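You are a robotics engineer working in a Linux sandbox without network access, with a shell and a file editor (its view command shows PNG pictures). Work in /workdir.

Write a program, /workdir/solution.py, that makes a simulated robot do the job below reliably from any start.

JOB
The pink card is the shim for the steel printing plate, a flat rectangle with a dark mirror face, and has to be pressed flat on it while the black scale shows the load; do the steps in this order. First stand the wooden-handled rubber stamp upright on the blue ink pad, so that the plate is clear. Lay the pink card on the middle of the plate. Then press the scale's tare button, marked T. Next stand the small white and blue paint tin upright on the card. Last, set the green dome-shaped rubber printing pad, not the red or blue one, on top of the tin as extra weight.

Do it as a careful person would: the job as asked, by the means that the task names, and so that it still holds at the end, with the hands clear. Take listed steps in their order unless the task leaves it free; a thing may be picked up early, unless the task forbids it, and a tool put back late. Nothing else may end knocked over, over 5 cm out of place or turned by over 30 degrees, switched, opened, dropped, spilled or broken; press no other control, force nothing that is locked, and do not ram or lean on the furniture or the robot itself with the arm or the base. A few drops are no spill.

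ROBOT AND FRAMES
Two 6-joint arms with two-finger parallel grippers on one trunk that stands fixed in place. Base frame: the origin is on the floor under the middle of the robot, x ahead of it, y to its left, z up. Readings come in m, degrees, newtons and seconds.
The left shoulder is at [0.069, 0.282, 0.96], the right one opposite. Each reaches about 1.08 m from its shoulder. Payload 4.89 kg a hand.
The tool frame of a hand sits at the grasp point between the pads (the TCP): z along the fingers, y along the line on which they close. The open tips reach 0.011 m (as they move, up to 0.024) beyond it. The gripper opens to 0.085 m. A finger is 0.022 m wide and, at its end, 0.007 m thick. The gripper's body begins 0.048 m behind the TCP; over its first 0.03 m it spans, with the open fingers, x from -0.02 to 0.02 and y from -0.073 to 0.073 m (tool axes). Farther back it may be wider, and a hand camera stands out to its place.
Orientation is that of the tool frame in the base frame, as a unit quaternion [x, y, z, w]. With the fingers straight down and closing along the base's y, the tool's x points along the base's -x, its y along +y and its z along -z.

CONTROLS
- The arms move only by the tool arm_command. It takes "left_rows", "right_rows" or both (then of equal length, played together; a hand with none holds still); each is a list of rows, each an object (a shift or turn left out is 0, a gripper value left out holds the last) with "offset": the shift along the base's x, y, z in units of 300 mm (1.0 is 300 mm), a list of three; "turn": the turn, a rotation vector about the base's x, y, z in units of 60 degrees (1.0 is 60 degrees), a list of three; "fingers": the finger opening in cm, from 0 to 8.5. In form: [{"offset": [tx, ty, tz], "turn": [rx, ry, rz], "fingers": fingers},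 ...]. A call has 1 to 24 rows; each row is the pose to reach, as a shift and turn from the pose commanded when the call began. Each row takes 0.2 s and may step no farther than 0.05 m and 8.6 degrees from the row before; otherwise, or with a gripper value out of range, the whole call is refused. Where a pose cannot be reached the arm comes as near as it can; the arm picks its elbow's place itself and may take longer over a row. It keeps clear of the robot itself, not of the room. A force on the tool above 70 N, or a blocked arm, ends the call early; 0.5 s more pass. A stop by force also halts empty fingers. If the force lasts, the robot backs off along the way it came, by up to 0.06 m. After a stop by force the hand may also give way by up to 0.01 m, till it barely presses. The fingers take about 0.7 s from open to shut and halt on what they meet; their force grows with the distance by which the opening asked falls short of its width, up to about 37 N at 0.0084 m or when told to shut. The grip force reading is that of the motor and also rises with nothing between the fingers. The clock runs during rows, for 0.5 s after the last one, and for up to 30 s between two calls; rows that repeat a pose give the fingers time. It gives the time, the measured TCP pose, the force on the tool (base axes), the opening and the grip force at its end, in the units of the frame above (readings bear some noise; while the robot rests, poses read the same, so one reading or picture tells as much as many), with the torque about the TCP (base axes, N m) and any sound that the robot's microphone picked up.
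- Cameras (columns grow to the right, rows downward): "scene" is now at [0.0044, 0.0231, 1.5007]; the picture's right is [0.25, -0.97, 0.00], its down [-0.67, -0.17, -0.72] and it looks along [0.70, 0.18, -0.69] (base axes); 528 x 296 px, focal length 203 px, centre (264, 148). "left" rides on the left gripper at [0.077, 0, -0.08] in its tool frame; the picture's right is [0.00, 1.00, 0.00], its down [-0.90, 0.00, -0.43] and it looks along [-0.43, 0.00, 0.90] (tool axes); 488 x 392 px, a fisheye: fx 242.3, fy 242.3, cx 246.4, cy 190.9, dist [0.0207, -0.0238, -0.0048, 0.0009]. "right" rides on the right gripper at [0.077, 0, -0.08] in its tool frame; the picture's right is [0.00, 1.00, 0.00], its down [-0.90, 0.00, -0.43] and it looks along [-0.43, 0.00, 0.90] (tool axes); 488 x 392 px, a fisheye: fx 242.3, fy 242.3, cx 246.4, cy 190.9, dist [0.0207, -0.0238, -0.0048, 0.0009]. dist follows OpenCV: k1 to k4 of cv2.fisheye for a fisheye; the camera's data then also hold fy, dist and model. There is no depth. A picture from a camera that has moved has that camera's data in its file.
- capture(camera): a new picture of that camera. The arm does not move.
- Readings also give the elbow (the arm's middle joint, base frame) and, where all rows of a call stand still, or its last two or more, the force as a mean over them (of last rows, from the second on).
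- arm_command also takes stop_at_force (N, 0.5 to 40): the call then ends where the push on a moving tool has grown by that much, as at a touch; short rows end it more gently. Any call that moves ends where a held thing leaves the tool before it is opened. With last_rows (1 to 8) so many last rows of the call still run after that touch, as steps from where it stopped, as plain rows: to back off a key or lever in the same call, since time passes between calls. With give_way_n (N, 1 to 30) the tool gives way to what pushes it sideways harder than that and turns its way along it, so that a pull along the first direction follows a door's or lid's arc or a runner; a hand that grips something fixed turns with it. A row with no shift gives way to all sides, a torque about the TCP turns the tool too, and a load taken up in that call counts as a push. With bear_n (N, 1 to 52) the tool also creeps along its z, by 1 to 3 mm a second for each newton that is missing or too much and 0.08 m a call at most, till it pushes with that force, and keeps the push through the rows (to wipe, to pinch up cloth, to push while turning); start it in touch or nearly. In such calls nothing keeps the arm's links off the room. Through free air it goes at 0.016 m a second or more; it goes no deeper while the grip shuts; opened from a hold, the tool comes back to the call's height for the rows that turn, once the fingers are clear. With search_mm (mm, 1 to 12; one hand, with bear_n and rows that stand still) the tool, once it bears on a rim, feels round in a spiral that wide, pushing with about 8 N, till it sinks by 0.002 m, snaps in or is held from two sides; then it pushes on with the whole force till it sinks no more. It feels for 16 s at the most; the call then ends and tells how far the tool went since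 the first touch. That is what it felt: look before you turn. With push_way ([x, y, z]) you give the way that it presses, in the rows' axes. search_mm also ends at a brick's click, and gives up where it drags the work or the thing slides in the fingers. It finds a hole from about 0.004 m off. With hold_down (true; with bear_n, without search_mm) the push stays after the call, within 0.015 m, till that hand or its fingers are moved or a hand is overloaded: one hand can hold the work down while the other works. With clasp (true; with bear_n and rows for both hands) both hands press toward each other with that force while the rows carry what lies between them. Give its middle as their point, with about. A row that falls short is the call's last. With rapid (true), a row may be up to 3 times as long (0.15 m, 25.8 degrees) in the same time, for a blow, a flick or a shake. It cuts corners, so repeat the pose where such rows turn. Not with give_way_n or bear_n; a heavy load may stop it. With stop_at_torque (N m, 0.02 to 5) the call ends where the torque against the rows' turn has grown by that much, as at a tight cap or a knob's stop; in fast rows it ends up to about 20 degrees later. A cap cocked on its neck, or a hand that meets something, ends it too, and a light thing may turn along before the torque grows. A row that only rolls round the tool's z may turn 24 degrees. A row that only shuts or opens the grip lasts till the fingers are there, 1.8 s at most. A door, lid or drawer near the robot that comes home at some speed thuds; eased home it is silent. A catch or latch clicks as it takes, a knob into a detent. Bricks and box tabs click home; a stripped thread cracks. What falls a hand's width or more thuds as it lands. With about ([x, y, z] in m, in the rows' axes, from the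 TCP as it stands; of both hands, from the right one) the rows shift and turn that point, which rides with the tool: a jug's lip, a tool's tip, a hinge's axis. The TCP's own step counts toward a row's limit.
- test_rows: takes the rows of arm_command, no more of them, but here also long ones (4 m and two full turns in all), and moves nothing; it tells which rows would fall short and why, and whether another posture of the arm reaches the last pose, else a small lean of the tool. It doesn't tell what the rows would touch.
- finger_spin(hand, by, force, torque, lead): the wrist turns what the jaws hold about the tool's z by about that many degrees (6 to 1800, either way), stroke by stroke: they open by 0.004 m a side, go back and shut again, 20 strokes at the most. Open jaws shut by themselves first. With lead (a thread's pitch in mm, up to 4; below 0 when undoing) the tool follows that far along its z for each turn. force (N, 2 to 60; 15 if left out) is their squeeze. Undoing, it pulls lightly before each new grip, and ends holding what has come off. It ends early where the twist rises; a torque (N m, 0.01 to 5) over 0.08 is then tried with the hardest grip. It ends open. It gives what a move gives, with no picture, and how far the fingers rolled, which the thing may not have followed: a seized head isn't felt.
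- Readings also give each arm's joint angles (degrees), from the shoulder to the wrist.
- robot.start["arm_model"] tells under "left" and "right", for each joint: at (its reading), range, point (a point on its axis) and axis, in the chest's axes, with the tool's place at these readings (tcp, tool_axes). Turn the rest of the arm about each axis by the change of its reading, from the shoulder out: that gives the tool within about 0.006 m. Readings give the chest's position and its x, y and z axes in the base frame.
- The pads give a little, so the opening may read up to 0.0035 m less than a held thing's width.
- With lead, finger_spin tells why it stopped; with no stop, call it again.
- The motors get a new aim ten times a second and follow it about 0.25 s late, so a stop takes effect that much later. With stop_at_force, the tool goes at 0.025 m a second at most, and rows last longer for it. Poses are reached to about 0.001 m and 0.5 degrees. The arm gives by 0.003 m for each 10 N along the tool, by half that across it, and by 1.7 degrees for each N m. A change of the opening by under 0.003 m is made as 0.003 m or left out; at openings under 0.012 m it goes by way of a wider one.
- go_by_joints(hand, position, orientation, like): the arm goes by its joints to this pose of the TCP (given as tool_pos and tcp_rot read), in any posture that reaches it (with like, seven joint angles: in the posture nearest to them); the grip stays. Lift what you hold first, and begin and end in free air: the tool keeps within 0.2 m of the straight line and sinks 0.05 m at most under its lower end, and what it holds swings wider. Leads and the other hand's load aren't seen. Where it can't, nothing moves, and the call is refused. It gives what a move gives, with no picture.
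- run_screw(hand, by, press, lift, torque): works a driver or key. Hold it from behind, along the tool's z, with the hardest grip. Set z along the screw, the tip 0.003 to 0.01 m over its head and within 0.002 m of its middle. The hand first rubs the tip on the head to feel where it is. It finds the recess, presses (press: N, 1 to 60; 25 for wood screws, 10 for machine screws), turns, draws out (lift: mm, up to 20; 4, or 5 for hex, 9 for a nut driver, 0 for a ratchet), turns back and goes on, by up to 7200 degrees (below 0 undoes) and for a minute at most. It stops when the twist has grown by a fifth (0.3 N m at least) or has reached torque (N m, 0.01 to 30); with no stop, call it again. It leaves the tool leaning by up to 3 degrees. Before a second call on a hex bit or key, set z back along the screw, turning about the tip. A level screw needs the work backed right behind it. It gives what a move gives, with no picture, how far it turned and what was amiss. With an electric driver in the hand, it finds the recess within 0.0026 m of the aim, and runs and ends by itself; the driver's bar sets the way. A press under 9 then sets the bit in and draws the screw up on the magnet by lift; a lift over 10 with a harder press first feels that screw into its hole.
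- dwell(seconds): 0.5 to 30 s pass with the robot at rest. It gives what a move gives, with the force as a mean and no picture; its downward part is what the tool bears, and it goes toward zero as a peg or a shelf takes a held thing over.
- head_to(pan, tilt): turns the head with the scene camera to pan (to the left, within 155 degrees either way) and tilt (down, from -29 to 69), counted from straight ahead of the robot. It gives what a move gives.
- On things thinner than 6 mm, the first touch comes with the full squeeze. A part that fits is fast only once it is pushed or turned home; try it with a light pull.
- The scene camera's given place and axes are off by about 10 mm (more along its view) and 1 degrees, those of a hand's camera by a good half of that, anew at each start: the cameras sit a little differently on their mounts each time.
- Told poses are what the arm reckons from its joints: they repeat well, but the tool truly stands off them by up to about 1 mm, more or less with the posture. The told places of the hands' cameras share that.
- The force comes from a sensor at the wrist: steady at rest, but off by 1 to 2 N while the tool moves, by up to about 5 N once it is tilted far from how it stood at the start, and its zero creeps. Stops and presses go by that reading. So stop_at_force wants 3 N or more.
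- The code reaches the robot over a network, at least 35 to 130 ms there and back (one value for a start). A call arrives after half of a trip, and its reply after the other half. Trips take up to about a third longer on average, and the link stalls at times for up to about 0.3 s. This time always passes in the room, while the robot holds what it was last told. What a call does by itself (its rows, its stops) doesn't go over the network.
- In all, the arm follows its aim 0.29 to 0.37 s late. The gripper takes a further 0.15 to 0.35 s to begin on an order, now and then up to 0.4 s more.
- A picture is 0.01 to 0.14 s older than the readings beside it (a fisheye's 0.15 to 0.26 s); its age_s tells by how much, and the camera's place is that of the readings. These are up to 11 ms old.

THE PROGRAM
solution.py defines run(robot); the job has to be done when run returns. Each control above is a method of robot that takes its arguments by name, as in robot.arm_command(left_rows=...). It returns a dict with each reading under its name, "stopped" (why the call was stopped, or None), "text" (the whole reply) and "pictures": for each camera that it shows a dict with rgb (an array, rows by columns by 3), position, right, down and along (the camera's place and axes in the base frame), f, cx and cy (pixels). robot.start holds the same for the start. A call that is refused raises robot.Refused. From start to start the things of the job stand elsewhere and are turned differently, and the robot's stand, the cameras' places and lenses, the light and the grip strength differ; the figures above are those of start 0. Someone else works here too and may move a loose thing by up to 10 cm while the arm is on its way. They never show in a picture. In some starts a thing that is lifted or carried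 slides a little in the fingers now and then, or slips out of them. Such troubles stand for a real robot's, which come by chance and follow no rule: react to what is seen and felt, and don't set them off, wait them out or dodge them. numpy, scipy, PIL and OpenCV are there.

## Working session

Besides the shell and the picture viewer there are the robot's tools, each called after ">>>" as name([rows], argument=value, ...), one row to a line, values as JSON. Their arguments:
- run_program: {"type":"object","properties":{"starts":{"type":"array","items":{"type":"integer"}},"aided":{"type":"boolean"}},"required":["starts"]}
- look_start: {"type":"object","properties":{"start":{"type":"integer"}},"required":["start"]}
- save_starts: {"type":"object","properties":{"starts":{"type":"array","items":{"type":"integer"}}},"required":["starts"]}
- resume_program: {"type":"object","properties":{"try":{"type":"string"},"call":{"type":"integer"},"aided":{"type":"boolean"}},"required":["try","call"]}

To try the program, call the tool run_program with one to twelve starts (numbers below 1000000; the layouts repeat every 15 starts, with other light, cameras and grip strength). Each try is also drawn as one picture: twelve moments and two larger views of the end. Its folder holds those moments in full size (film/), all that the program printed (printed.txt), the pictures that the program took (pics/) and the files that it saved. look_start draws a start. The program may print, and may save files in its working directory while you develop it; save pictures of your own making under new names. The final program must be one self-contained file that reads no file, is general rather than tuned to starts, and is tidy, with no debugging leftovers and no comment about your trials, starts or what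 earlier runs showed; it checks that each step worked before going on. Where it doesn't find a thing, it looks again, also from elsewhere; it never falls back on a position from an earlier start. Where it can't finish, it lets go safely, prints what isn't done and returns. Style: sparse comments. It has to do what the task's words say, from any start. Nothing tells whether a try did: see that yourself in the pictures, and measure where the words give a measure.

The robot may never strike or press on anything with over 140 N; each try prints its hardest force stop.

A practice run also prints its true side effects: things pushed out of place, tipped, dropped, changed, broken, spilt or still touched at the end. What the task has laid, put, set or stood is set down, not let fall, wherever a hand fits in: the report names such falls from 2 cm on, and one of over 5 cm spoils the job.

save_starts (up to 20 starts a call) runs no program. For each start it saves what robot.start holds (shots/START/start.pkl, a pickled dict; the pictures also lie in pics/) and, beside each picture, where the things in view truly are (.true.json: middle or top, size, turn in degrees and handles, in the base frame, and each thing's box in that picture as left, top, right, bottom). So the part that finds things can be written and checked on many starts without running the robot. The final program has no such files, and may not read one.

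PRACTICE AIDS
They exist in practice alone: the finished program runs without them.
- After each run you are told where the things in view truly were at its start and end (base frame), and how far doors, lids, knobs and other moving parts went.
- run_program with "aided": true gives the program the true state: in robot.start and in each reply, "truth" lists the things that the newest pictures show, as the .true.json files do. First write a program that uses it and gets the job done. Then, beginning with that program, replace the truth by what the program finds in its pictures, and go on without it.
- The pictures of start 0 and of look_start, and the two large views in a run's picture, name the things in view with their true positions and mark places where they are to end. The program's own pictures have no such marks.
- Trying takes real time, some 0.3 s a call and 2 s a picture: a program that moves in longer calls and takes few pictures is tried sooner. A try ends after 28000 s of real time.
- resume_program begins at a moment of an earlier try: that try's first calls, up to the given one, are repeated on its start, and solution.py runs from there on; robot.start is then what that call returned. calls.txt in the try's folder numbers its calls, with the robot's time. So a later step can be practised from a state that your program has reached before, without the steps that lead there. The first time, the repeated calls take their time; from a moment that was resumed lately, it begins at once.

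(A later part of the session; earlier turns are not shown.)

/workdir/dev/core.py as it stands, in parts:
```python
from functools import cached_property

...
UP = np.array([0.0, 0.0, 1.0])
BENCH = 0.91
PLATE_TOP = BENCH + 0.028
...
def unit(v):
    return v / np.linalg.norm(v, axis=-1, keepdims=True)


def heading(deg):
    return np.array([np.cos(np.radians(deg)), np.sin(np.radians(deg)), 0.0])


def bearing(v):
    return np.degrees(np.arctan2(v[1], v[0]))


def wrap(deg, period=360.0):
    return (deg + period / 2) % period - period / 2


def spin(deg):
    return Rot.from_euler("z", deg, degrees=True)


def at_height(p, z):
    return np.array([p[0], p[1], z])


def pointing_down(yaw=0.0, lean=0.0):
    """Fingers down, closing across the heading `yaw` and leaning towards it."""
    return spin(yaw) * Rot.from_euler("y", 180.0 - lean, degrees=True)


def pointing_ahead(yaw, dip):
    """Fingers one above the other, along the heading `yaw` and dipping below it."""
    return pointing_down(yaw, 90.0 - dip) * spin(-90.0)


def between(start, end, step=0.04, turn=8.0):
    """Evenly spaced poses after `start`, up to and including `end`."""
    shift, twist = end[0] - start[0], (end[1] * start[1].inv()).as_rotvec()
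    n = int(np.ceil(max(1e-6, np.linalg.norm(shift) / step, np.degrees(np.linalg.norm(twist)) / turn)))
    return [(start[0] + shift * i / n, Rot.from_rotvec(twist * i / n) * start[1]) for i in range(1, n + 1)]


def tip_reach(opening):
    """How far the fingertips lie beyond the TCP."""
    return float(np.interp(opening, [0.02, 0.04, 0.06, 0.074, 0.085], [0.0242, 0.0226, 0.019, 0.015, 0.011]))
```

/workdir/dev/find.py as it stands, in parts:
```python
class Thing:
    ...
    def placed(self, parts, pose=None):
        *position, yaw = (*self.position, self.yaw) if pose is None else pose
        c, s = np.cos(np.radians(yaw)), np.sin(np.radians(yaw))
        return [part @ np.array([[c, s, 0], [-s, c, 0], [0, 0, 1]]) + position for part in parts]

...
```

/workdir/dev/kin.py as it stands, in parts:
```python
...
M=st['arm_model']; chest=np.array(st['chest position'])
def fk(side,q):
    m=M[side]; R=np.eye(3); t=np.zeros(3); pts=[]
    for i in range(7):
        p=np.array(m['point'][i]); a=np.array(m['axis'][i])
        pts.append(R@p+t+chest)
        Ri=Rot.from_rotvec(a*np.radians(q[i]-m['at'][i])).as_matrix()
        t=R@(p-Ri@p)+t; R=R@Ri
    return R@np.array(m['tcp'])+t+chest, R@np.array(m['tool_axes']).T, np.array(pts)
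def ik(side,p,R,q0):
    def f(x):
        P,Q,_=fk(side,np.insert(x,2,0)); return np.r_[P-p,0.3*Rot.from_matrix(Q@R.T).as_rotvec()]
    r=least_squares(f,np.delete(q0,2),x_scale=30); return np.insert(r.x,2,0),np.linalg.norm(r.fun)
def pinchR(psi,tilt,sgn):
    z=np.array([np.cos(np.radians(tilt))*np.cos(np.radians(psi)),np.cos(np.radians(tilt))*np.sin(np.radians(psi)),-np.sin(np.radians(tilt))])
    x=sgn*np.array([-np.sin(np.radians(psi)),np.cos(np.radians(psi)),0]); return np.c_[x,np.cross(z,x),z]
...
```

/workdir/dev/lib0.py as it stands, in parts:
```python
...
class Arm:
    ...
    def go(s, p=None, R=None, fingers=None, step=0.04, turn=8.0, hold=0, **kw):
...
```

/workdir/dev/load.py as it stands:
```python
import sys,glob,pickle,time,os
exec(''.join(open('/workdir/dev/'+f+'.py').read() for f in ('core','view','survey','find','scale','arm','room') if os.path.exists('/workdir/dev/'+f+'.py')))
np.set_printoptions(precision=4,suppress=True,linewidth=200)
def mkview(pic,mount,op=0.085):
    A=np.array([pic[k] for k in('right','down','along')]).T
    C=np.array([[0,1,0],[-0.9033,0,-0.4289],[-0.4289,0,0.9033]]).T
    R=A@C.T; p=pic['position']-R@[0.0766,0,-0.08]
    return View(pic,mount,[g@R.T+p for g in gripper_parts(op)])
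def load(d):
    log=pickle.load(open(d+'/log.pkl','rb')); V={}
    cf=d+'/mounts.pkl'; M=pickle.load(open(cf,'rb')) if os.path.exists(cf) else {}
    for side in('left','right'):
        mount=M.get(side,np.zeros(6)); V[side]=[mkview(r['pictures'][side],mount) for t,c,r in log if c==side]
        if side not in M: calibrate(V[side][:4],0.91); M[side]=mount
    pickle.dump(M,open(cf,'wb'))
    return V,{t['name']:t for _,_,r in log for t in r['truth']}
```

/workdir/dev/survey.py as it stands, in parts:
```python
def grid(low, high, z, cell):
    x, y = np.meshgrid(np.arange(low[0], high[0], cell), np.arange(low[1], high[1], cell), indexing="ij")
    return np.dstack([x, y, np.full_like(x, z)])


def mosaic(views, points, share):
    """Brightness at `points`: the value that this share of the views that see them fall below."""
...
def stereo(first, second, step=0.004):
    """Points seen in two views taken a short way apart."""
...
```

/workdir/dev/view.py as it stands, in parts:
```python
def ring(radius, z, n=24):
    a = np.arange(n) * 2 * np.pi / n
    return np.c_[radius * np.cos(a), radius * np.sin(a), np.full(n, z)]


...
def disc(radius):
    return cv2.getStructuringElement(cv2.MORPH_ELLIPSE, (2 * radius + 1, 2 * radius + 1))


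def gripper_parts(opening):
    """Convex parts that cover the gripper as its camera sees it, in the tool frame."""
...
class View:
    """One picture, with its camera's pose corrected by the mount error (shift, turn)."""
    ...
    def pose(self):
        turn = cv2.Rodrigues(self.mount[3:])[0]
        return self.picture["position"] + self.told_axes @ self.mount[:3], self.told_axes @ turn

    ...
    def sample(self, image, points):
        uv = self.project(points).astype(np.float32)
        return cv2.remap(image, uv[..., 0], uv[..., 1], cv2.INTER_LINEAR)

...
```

```bash
cd /workdir && cat > dev/arm.py <<'EOF'


SIDES = {"left": 1, "right": -1}


def posture(side, positions, axes):
    """For TCP poses: whether the arm reaches them, its stretch, its last joint's angle and points along its links."""
    s = SIDES[side]
    base = np.array([0.06, 0.42 * s, 0.96])
    x, y, z = np.moveaxis(axes, -1, 0)
    wrist = positions - 0.242 * z - base
    pan = np.arctan2(wrist[:, 1], wrist[:, 0]) + s * np.arcsin(np.minimum(0.134 / np.hypot(*wrist[:, :2].T), 1))
    ahead = np.c_[np.cos(pan), np.sin(pan), 0 * pan]
    aside = np.cross(UP, ahead)
    link = unit(np.cross(z, aside))
    knuckle = wrist - 0.1 * link
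    forearm = knuckle + 0.134 * s * aside
    out, up = np.sum(forearm * ahead, 1), forearm[:, 2]
    stretch = np.hypot(out, up)
    bend = np.arccos(np.clip((stretch ** 2 - 0.425 ** 2 - 0.392 ** 2) / (2 * 0.425 * 0.392), -1, 1))
    tilt = np.arctan2(out, up) - np.arctan2(0.392 * np.sin(bend), 0.425 + 0.392 * np.cos(bend))
    elbow = 0.425 * (np.sin(tilt)[:, None] * ahead + np.cos(tilt)[:, None] * UP)
    roll = -s * np.degrees(np.arctan2(np.sum(y * link, 1), -np.sum(x * link, 1)))
    reached = (0.25 < stretch) & (stretch < 0.803) & (np.abs(roll) < 168) & (np.abs(np.sum(z * aside, 1)) < 0.93)
    links = [a + (b - a) * t for a, b in ((elbow, forearm), (forearm, knuckle), (knuckle, wrist))
             for t in (0.25, 0.5, 0.75, 1.0)]
    return reached, stretch, roll, base + np.stack(links, 1)


def shell(xs, ys, zs):
    """Points on the faces of a box."""
    axes = [np.linspace(a, b, int(np.ceil((b - a) / 0.012)) + 1) for a, b in (xs, ys, zs)]
    points = np.stack(np.meshgrid(*axes, indexing="ij"), -1)
    outer = np.ones(points.shape[:3], bool)
    outer[1:-1, 1:-1, 1:-1] = False
    return points[outer]


def hand_points(opening):
    """Points on the gripper, its camera and the wrist, in the tool frame."""
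    half, tip = opening / 2, tip_reach(opening)
    finger = np.vstack([shell((-0.011, 0.011), (half, half + 0.008), (tip - 0.038, tip)),
                        shell((-0.019, 0.019), (half - 0.002, half + 0.026), (tip - 0.056, tip - 0.04)),
                        shell((-0.02, 0.02), (0.025, 0.062 + 0.13 * opening), (-0.105, tip - 0.06))])
    return np.vstack([finger, finger * [1, -1, 1], shell((-0.03, 0.03), (-0.025, 0.025), (-0.07, -0.07)),
                      shell((-0.056, 0.062), (-0.018, 0.018), (-0.14, -0.095)),
                      shell((0.062, 0.102), (-0.018, 0.018), (-0.115, -0.072)),
                      *[ring(0.044, z, 20) for z in np.arange(-0.08, -0.24, -0.025)]])


class Hand:
    def __init__(self, robot, side):
        self.robot, self.side = robot, side
        self.mount = np.zeros(6)
        self.thing, self.load = None, []
        self.read(robot.start)

    def read(self, reply):
        self.position = np.array(reply[self.side + "_tool_pos"])
        self.rotation = Rot.from_quat(reply[self.side + "_tcp_rot"])
        self.force = np.array(reply[self.side + "_ft_force"])
        self.opening = reply[self.side + "_opening"]
        return reply["stopped"]

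    def in_room(self, parts):
        return [self.rotation.apply(part) + self.position for part in parts]

    def command(self, poses, opening=None, **options):
        """One call through the poses; gives why it stopped, if it did."""
        openings = [None] * len(poses) if opening is None else np.broadcast_to(opening, len(poses))
        rows = [{"offset": ((position - self.position) / 0.3).tolist(),
                 "turn": ((rotation * self.rotation.inv()).as_rotvec(degrees=True) / 60).tolist(),
                 **({} if width is None else {"fingers": float(np.clip(100 * width, 0, 8.5))})}
                for (position, rotation), width in zip(poses, openings)]
        return self.read(self.robot.arm_command(**{self.side + "_rows": rows}, **options))

    def follow(self, path, step=0.04, turn=8.0, **options):
        """Moves through the path's poses; gives why it stopped early, if it did."""
        path = list(path)
        while path:
            poses = [(self.position, self.rotation)]
            while path and len(poses) <= 24:
                leg, space = between(poses[-1], path[0], step, turn), 25 - len(poses)
                poses += leg[:space]
                if len(leg) <= space:
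                    path.pop(0)
            stopped = self.command(poses[1:], **options)
            if stopped or np.linalg.norm(self.position - poses[-1][0]) > 0.015:
                return stopped or "fell short"
        return None

    def move(self, position, rotation=None, **options):
        return self.follow([(position, self.rotation if rotation is None else rotation)], **options)

    def grip(self, opening):
        self.command([(self.position, self.rotation)] * 3, opening)

    def touch_down(self, position, force, beyond=0.012):
        """Comes down on `position`, slowly at the last; tells whether something stopped it."""
        if self.position[2] > position[2] + 0.009:
            if self.move(position + 0.006 * UP, step=0.005, stop_at_force=force):
                return True
        return bool(self.move(position - beyond * UP, step=0.0015, stop_at_force=force))

    def look(self):
        picture = self.robot.capture(camera=self.side)["pictures"][self.side]
        return View(picture, self.mount, self.in_room(gripper_parts(self.opening)))
EOF
cat > dev/room.py <<'EOF'


def front_edge(views):
    """Slope and offset of the bench's front edge, x = slope * y + offset."""
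    points = grid((0.2, -0.5), (0.6, 0.6), BENCH, 0.002)
    bright = mosaic(views, points, 0.5)
    rise = ndimage.gaussian_filter(np.clip(bright, 0.3, 0.8), (1.0, 2.0), order=(1, 0))
    rise *= ndimage.uniform_filter1d(bright, 15, axis=0, origin=7) < 0.65
    slopes = np.arange(-0.3, 0.3, 0.004)
    offsets, ys = points[:, 0, 0], points[0, :, 1]
    rows = (offsets[None, :, None] + slopes[:, None, None] * ys - 0.2) / 0.002
    score = ndimage.map_coordinates(rise, [rows, np.broadcast_to(np.arange(len(ys)), rows.shape)], order=1).sum(2)
    i, j = np.unravel_index(score.argmax(), score.shape)
    return slopes[i], offsets[j]


class Room:
    """Height map of the bench: what stands there for good, and the things of the job where last seen."""

    LOW, HIGH, CELL, DEPTH = np.array([0.0, -1.0]), np.array([1.3, 1.0]), 0.004, 0.635

    def __init__(self, views, things):
        self.things = things
        self.slope, self.offset = front_edge(views)
        self.cells = grid(self.LOW, self.HIGH, BENCH, self.CELL)
        inward = self.inward(self.cells)
        self.bare = np.float32(np.select([inward < -0.004, inward > self.DEPTH], [0.7, 2.0], BENCH))
        self.fixed = np.zeros_like(self.bare)

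    def inward(self, points):
        """How far behind the front edge."""
        return (points[..., 0] - self.slope * points[..., 1] - self.offset) / np.hypot(1, self.slope)

    def index(self, points):
        cell = np.rint((points[..., :2] - self.LOW) / self.CELL).astype(int)
        return tuple(np.moveaxis(np.clip(cell, 0, np.array(self.bare.shape) - 1), -1, 0))

    def heights(self, things):
        heights = np.zeros_like(self.bare)
        for thing in things:
            for part in thing.placed(thing.body) if thing.position is not None else ():
                layer = np.zeros_like(heights)
                cv2.fillConvexPoly(layer, cv2.convexHull(np.int32(self.index(part)[::-1]).T.copy()), part[:, 2].max())
                heights = np.maximum(heights, layer)
        return heights

    def furnish(self, views, cloud):
        """Enters what is not part of the job: tall things from stereo points, low ones by their darkness."""
        cloud = cloud[(cloud[:, 2] > BENCH + 0.02) & (cloud[:, 2] < BENCH + 0.4)]
        cloud = cloud[cKDTree(cloud).query_ball_point(cloud, 0.008, return_length=True) > 12]
        known = cv2.dilate(self.heights(self.things), disc(3))
        cloud = cloud[cloud[:, 2] > known[self.index(cloud)] + 0.025]
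        np.maximum.at(self.fixed, self.index(cloud), cloud[:, 2] + 0.006)
        dark = np.uint8((mosaic(views, self.cells, 0.6) < 0.5) & (self.inward(self.cells) > 0.012) & (known == 0))
        dark = cv2.morphologyEx(cv2.morphologyEx(dark, cv2.MORPH_CLOSE, disc(4)), cv2.MORPH_OPEN, disc(1))
        self.fixed = np.maximum(self.fixed, np.float32(dark * (BENCH + 0.018)))

    def relief(self, margin, without=()):
        tops = np.maximum(self.fixed, self.heights([t for t in self.things if t not in without]))
        return cv2.dilate(np.maximum(tops, self.bare), disc(round(margin / self.CELL)))

    def sunk(self, relief, points):
        """How deep the deepest of each set of points lies in the relief."""
        return (relief[self.index(points)] - points[..., 2]).max(-1)

    def ease(self, hand, positions, rotations, opening, without=(), rise=0.06):
        """Cost of poses: low where there is room and the arm is at ease, infinite where it cannot go."""
        axes = rotations.as_matrix()
        reached, stretch, roll, links = posture(hand.side, positions, axes)
        reached &= posture(hand.side, positions + rise * UP, axes)[0]
        reached &= self.sunk(self.relief(0.065), links) < -0.06
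        points = positions[:, None] + hand_points(opening) @ axes.swapaxes(1, 2)
        cost = np.where(reached, 30 * np.maximum(stretch - 0.75, 0) + (roll / 170) ** 2, np.inf)
        for margin, price in ((0.004, np.inf), (0.008, 6.0), (0.016, 3.0), (0.024, 1.5), (0.036, 0.5)):
            cost[self.sunk(self.relief(margin, without), points) > -0.003] += price
        return cost

    def route(self, hand, position, rotation):
        """Poses that take the hand and its load clear of everything to above `position`, or None."""
        start, body = hand.position, np.vstack([hand_points(hand.opening), *hand.load])
        swing = (rotation * hand.rotation.inv()).as_quat()
        twist = wrap(2 * np.degrees(np.arctan2(swing[2], swing[3])))
        swing = (spin(-twist) * rotation * hand.rotation.inv()).as_rotvec()
        shift = (position - start) * [1, 1, 0]
        across = heading(bearing(shift) + 90)
        detours = [(0.5, 0.0)] + [(t, d) for t in (0.0, 0.5, 1.0) for d in (-0.24, -0.16, -0.08, 0.08, 0.16, 0.24)]
        wide, best, least = self.relief(0.075, [hand.thing]), None, np.inf
        for margin, gap in ((0.024, 0.014), (0.012, 0.008)) if hand.load else ((0.032, 0.04), (0.012, 0.01)):
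            relief = self.relief(margin, [hand.thing])
            for turn, (along, aside) in product((twist, twist - np.copysign(360, twist)), detours):
                corners = np.array([start, start + along * shift + aside * across, start + shift])
                run = np.r_[0, np.cumsum(np.linalg.norm(np.diff(corners, axis=0), axis=1) + 1e-6)]
                effort = run[-1] + 0.001 * abs(turn)
                if effort > least or (aside and self.inward(corners[1]) < 0.06):
                    continue
                t = np.linspace(0, 1, 2 + int(max(run[-1] / 0.02, (abs(turn) + 60 * np.linalg.norm(swing)) / 6)))
                path = np.c_[np.interp(t * run[-1], run, corners[:, 0]), np.interp(t * run[-1], run, corners[:, 1]),
                             start[2] + t * (position[2] - start[2])]
                turns = Rot.from_rotvec(np.outer(t * turn, UP), degrees=True) * Rot.from_rotvec(np.outer(t, swing))
                turns = turns * hand.rotation
                axes = turns.as_matrix()
                if hand.load:
                    path[:, 2] = min(start[2], position[2]) - 0.1
                depth = self.sunk(relief, path[:, None] + body @ axes.swapaxes(1, 2)) + gap
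                path[:, 2] += np.maximum(depth, 0)
                path[:, 2] += np.maximum(self.sunk(wide, posture(hand.side, path, axes)[3]) + 0.065, 0)
                path[[0, -1], 2] = np.maximum(path[[0, -1], 2], [start[2], position[2]])
                peaks = ndimage.maximum_filter1d(path[:, 2], 3)
                path[:, 2] = (peaks - 0.02 * len(t) * np.abs(t - t[:, None])).max(1)
                reached, _, roll, _ = posture(hand.side, path, axes)
                cost = effort + (25 * run[-1] if hand.load else 2) * np.mean(path[:, 2] - min(start[2], position[2]))
                if reached[1:].all() and np.abs(np.diff(roll)).max() < 60 and path[:, 2].max() < 1.26 and cost < least:
                    best, least = list(zip(path, turns)), cost
            if best:
                break
        return best
EOF
sed -i 's/^from functools import cached_property/from functools import cached_property\nfrom itertools import product/' dev/core.py
cat > dev/t_room.py <<'EOF'
exec(open('dev/load.py').read())
ims=[]
for d in sorted(glob.glob('runs/006_*')):
    V,T=load(d); views=V['left']+V['right']; t0=time.time()
    K={'rubber stamp':make_stamp,'stamp pad':make_felt,'delivery card':make_card,'small enamel tin':make_tin,'spare printing pad':make_dome,'steel printing plate':make_scale}
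    things=[]
    for n,mk in K.items():
        th=mk(); t=T[n]; th.position=at_height(t.get('centre',t.get('top')),t['foot_top_z'][0] if 'foot_top_z' in t else BENCH); th.yaw=t['yaw']; things.append(th)
    things[-1].position[2]=PLATE_TOP; things[-1].yaw=0
    room=Room(views,things); t1=time.time()
    cloud=np.vstack([stereo(*views[i:i+2]) for i in range(0,8,2)]); t2=time.time()
    room.furnish(views,cloud); print(d,room.slope,room.offset,t1-t0,t2-t1,time.time()-t2)
    H=room.relief(0)-BENCH
    im=cv2.applyColorMap((np.clip(H/0.3,0,1)**0.7*255).astype(np.uint8),cv2.COLORMAP_TURBO); im[H<-0.02]=0
    m=np.uint8(np.clip(mosaic(views,room.cells,0.6)*150,0,255))
    ims.append(np.hstack([cv2.resize(x[60:280,50:470],None,fx=2,fy=2,interpolation=0)[::-1,::-1] for x in (im,np.dstack([m]*3))]))
cv2.imwrite('v/a.png',cv2.resize(np.vstack(ims),None,fx=0.85,fy=0.85,interpolation=cv2.INTER_AREA))
# kinematics check
exec(open('dev/kin.py').read().split("if __name__")[0])
for side in SIDES:
  for p,R in (([0.6,0.1,1.0],pointing_down(40,20)),([0.27,-0.1,0.92],pointing_ahead(-15,20)),([0.5,0.1,1.0],pointing_ahead(0,50))):
    q,e=ik(side,np.array(p),R.as_matrix(),np.array(M[side]['at'],float)); r=posture(side,np.array([p]),R.as_matrix()[None])
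    print(side,q.round(0),round(e,4),r[0],r[1],r[2],r[3][0,3],fk(side,q)[2][4])
print(pointing_ahead(-15,20).as_matrix(),pinchR(-15,20,-1))
EOF
python3 dev/t_room.py
```

```text
runs/006_start30 -0.003999999999999726 0.4080000000000002 5.663204193115234 1.5320780277252197 0.6702120304107666
runs/006_start35 2.7755575615628914e-16 0.35400000000000015 4.224313020706177 1.5125458240509033 0.6906077861785889
runs/006_start38 2.7755575615628914e-16 0.3080000000000001 4.793544054031372 1.461233139038086 0.6496193408966064
runs/006_start42 -0.003999999999999726 0.3100000000000001 5.903332948684692 1.5095372200012207 0.6585724353790283
left [ 25.  18.   0.  95. 122. 108.  64.] 0.0 [ True] [0.5525] [63.8925] [0.5044 0.2102 1.2124] [0.5015 0.2038 1.2123]
left [-72. -41.   0. 263. 230.  20.   9.] 0.0 [ True] [0.3852] [119.9536] [0.1636 0.051  0.9214] [-0.101  -0.0957  0.9881]
left [ 30.   4.   0. 127. 167. 109. 114.] 0.0 [ True] [0.3659] [113.9677] [0.3417 0.2565 1.1266] [0.3383 0.2504 1.1267]
right [ 33.  27.   0.  84. 131.  88.  -7.] 0.0 [ True] [0.6062] [-6.7536] [ 0.5302 -0.1168  1.1934] [ 0.5264 -0.111   1.1934]
right [ 71.  20.   0. 144. 175. 160. -12.] 0.0 [False] [0.2575] [-12.2482] [ 0.1446 -0.1778  0.9828] [ 0.138  -0.1755  0.9829]
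right [ 48.  23.   0. 101. 153. 119. -49.] 0.0 [ True] [0.5209] [-49.3566] [ 0.3863 -0.0544  1.1366] [ 0.3812 -0.0497  1.1367]
[[-0.2588 -0.3304  0.9077]
 [-0.9659  0.0885 -0.2432]
 [-0.     -0.9397 -0.342 ]] [[-0.2588 -0.3304  0.9077]
 [-0.9659  0.0885 -0.2432]
 [-0.     -0.9397 -0.342 ]]
```

View /workdir/v/a.png

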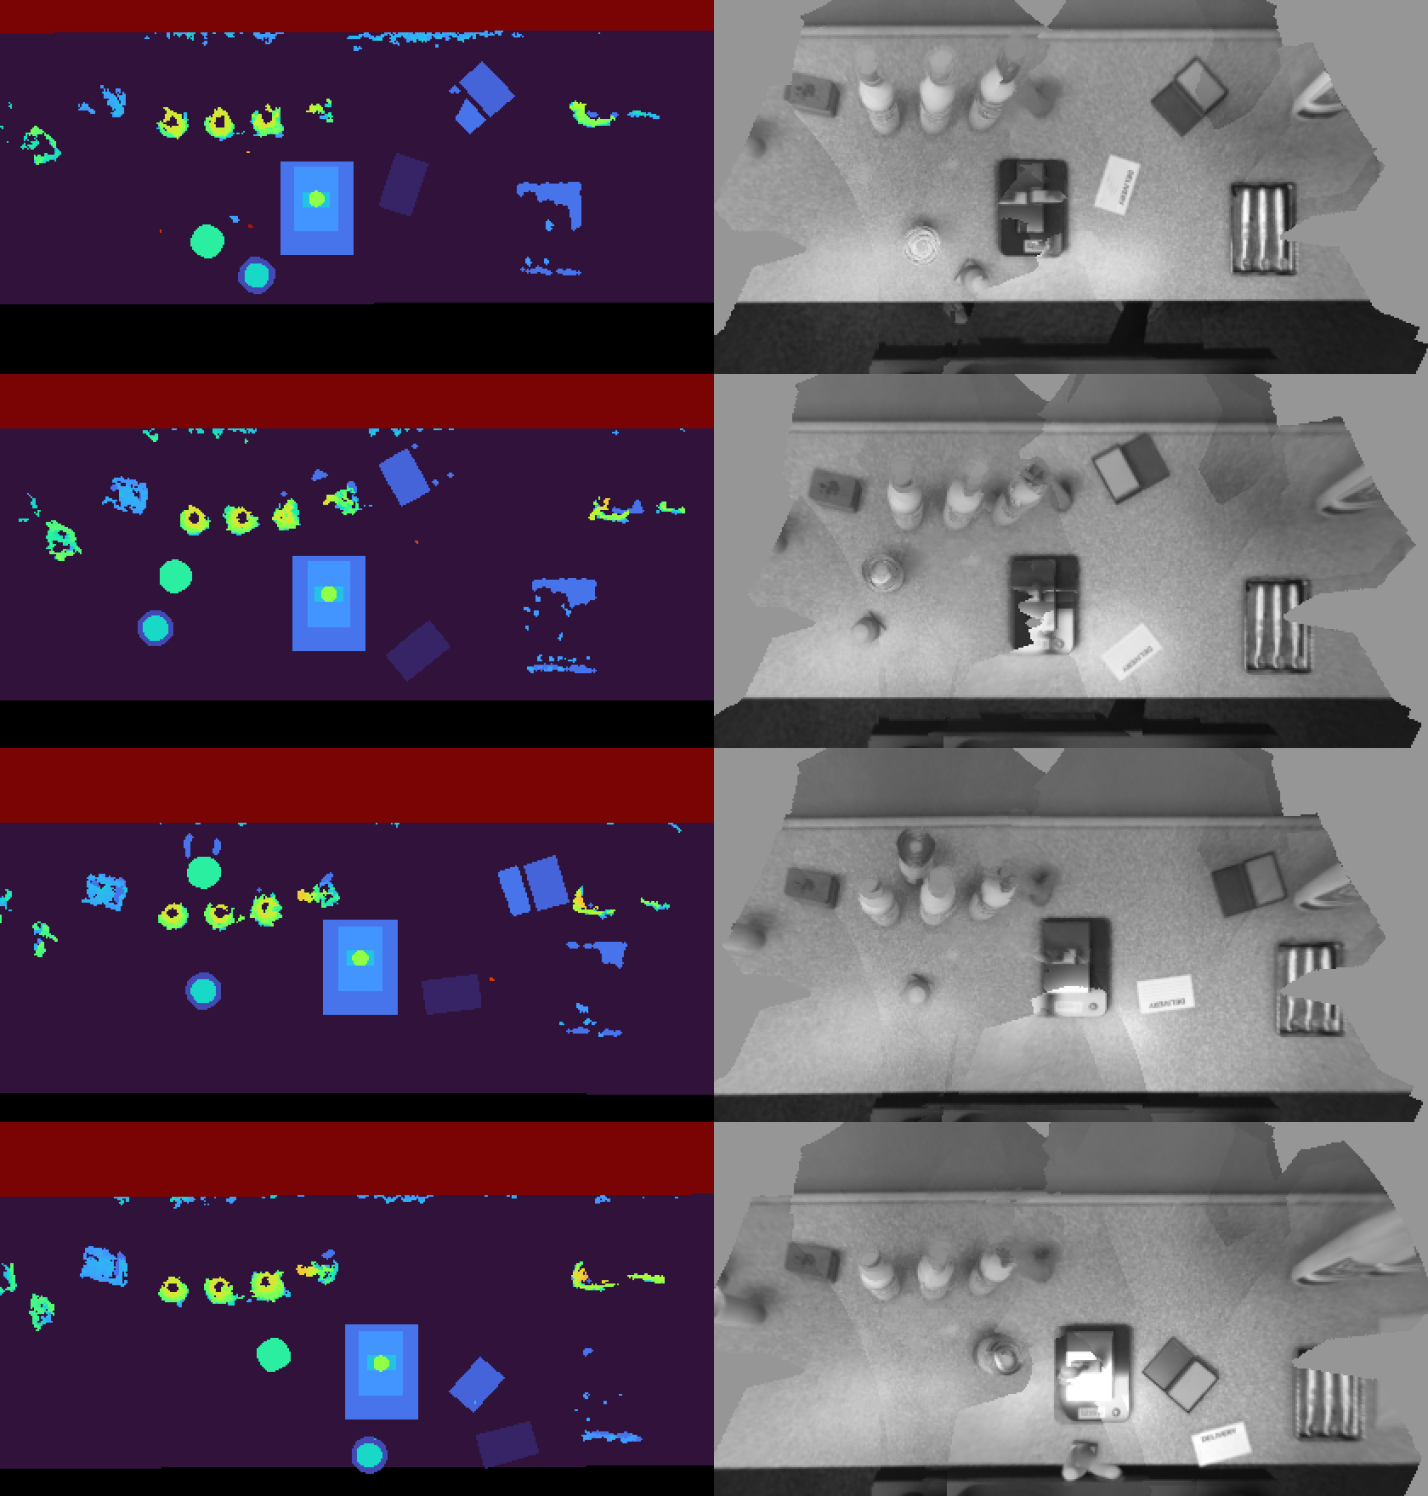

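```bash
cd /workdir && cat > dev/t_edge.py <<'EOF'
exec(open('dev/load.py').read())
for d,e in (('006_start30',.4),('006_start35',.35),('006_start38',.3),('005_start15',.4),('005_start27',.3)):
    V,T=load('runs/'+d)
    for v in V['right'][::2]:
        G=grid((e-0.02,-0.2),(e+0.021,-0.1),BENCH,0.002)
        print(d,v.pose()[0].round(2),(v.sample(v.hsv[...,2],G).mean(1)*100).round().astype(int))
print(open('runs/004_start9/printed.txt').read()[-2500:])
EOF
python3 dev/t_edge.py; cat dev/e3.py
```

```text
006_start30 [ 0.56 -0.17  1.25] [ 19  18  17  17  16  15  15  14  14  13  13  13  13  13  25  63 104 123 127 129 130]
006_start30 [ 0.59 -0.18  1.25] [ 26  26  26  25  25  24  23  22  22  22  22  22  21  22  32  62  99 117 121 121 122]
006_start35 [ 0.56 -0.17  1.25] [20 21 21 21 22 25 26 26 27 27 28 28 32 46 66 81 86 88 89 91 92]
006_start35 [ 0.59 -0.18  1.25] [ 24  24  24  24  24  23  23  23  24  25  25  29  44  73 102 117 120 121 122 123 123]
006_start38 [ 0.56 -0.17  1.25] [ 7  7  7  7  7  7  8  8 11 15 19 21 22 28 42 60 74 78 79 80 82]
006_start38 [ 0.59 -0.17  1.25] [ 10  10  10  10  10  10  10  10  10  10  10  10  14  26  50  77  96 103 104 104 105]
005_start15 [ 0.42 -0.16  1.25] [ 42  43  44  45  45  46  45  45  45  45  46  45  45  65 102 119 120 120 119 120 121]
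005_start15 [ 0.62 -0.16  1.23] [0 0 0 0 0 0 0 0 0 0 0 0 0 0 0 0 0 0 0 0 0]
005_start27 [ 0.42 -0.16  1.25] [  0   0   0   0   0   0   0   0   0   0   0   1   6  25  56 101 123 127 128 128 129]
005_start27 [ 0.62 -0.16  1.23] [0 0 0 0 0 0 0 0 0 0 0 0 0 0 0 0 0 0 0 0 0]
 card [[0.328, -0.12, 0.911], [0.127, 0.076, 0.002], -25.0, 0, [0.91, 0.912]]
 right p [ 0.4201 -0.3296  1.02  ] F [ 0.1  0.2 -0.7] T [ 0.07 -0.03  0.02] open 0.04 gf 0.0 q [-25.5, -25.8, 0.0, 130.5, 102.7, 65.0, -96.2] stop None t 46.4
 left p [ 0.3796 -0.0505  1.0995] F [0.4 0.5 0.3] T [-0.08  0.07  0.  ] open 0.0853 gf 0.0 q [42.4, 8.6, 0.0, 87.0, 95.6, 90.5, 107.3] stop None t 49.1
 left p [ 0.2163 -0.0675  1.0113] F [ 1.8 -0.4  0.8] T [ 0.01  0.22 -0.08] open 0.0304 gf 0.1 q [69.2, 0.4, 0.0, 127.3, 158.9, 116.1, 127.1] stop None t 51.0
 left p [ 0.2161 -0.0677  0.9214] F [ 2.  -1.1  1.3] T [0.01 0.12 0.  ] open 0.0304 gf 0.0 q [77.4, 36.0, 0.0, 133.8, 229.0, 137.9, 113.3] stop None t 52.5
 left p [ 0.2678 -0.0913  0.9122] F [ 1.9 -0.9  1. ] T [-0.01  0.1  -0.02] open 0.0304 gf 0.0 q [70.9, 39.2, 0.0, 129.3, 231.1, 132.5, 108.8] stop None t 54.6
 card [[0.328, -0.12, 0.911], [0.127, 0.076, 0.002], -25.0, 0, [0.91, 0.912]]
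 left p [ 0.2676 -0.0912  0.9169] F [ 2.4 -1.5 13.1] T [-0.43 -0.69  0.01] open 0.0064 gf 39.5 q [71.2, 39.9, 0.0, 128.9, 233.6, 133.1, 107.7] stop None t 56.6
 card [[0.328, -0.119, 0.911], [0.127, 0.076, 0.002], -24.0, 0, [0.91, 0.912]]
 left p [ 0.2682 -0.0919  0.9263] F [0.5 0.2 6.7] T [-0.41 -0.55 -0.01] open 0.0048 gf 37.7 q [71.1, 37.9, 0.0, 129.1, 231.2, 133.0, 108.2] stop None t 58.3
 card [[0.329, -0.12, 0.916], [0.127, 0.076, 0.002], -24.0, 5, [0.909, 0.922]]
 left p [ 0.2708 -0.0931  0.9376] F [ 1.8 -0.5  3.7] T [-0.24 -0.18 -0.01] open 0.0032 gf 35.9 q [70.7, 35.5, 0.0, 129.3, 228.4, 132.5, 108.5] stop None t 59.8
 card [[0.33, -0.121, 0.922], [0.127, 0.076, 0.002], -24.0, 11, [0.908, 0.935]]
 left p [ 0.2728 -0.0936  0.9486] F [ 2.7 -1.5  1.5] T [-0.11 -0.07  0.  ] open 0.0028 gf 35.3 q [70.4, 33.3, 0.0, 129.4, 225.7, 132.1, 108.5] stop None t 61.3
 card [[0.331, -0.121, 0.928], [0.127, 0.076, 0.002], -24.0, 16, [0.908, 0.947]]
 left p [ 0.2741 -0.0941  0.9596] F [ 2.2 -1.1  0.9] T [ 0.    0.11 -0.03] open 0.0024 gf 34.9 q [70.2, 31.3, 0.0, 129.4, 223.5, 131.8, 108.5] stop None t 62.8
 card [[0.332, -0.121, 0.937], [0.127, 0.076, 0.002], -24.0, 19, [0.914, 0.959]]

def run(robot):
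    L, R = Arm(robot, 'left'), Arm(robot, 'right')
    c = card(snap(robot, 'scene'))
    robot.head_to(pan=-15, tilt=62)
    p = np.array(c['centre']); yaw = c['yaw']
    u = np.array([np.cos(np.radians(yaw)), np.sin(np.radians(yaw)), 0])
    end = p - 0.0635 * u
    R.go([0.42, -0.33, 1.02], down(70, 25)); R.show()
    L.go([0.38, -0.05, 1.1], pinchR(yaw, 90)); L.show()
    tilt = 20
    Q = pinchR(yaw, tilt); z = Q.apply([0, 0, 1])
    L.go(end - 0.06 * u + [0, 0, 0.1], pinchR(yaw, 50), fingers=3.0); L.show()
    L.go(end - 0.06 * u + [0, 0, 0.01], Q); L.show()
    snap(robot, 'left'); snap(robot, 'right')
    L.go(end - 0.004 * z, step=0.01); L.show(); card(L.r)
    snap(robot, 'left'); snap(robot, 'right')
    L.grip(0); L.show(); card(L.r)
    snap(robot, 'left'); snap(robot, 'right')
    for i in range(4):
        L.by(u * 0.002 + [0, 0, 0.012], step=0.004); L.show(); card(L.r)
    snap(robot, 'left'); snap(robot, 'right'); snap(robot, 'scene')
```

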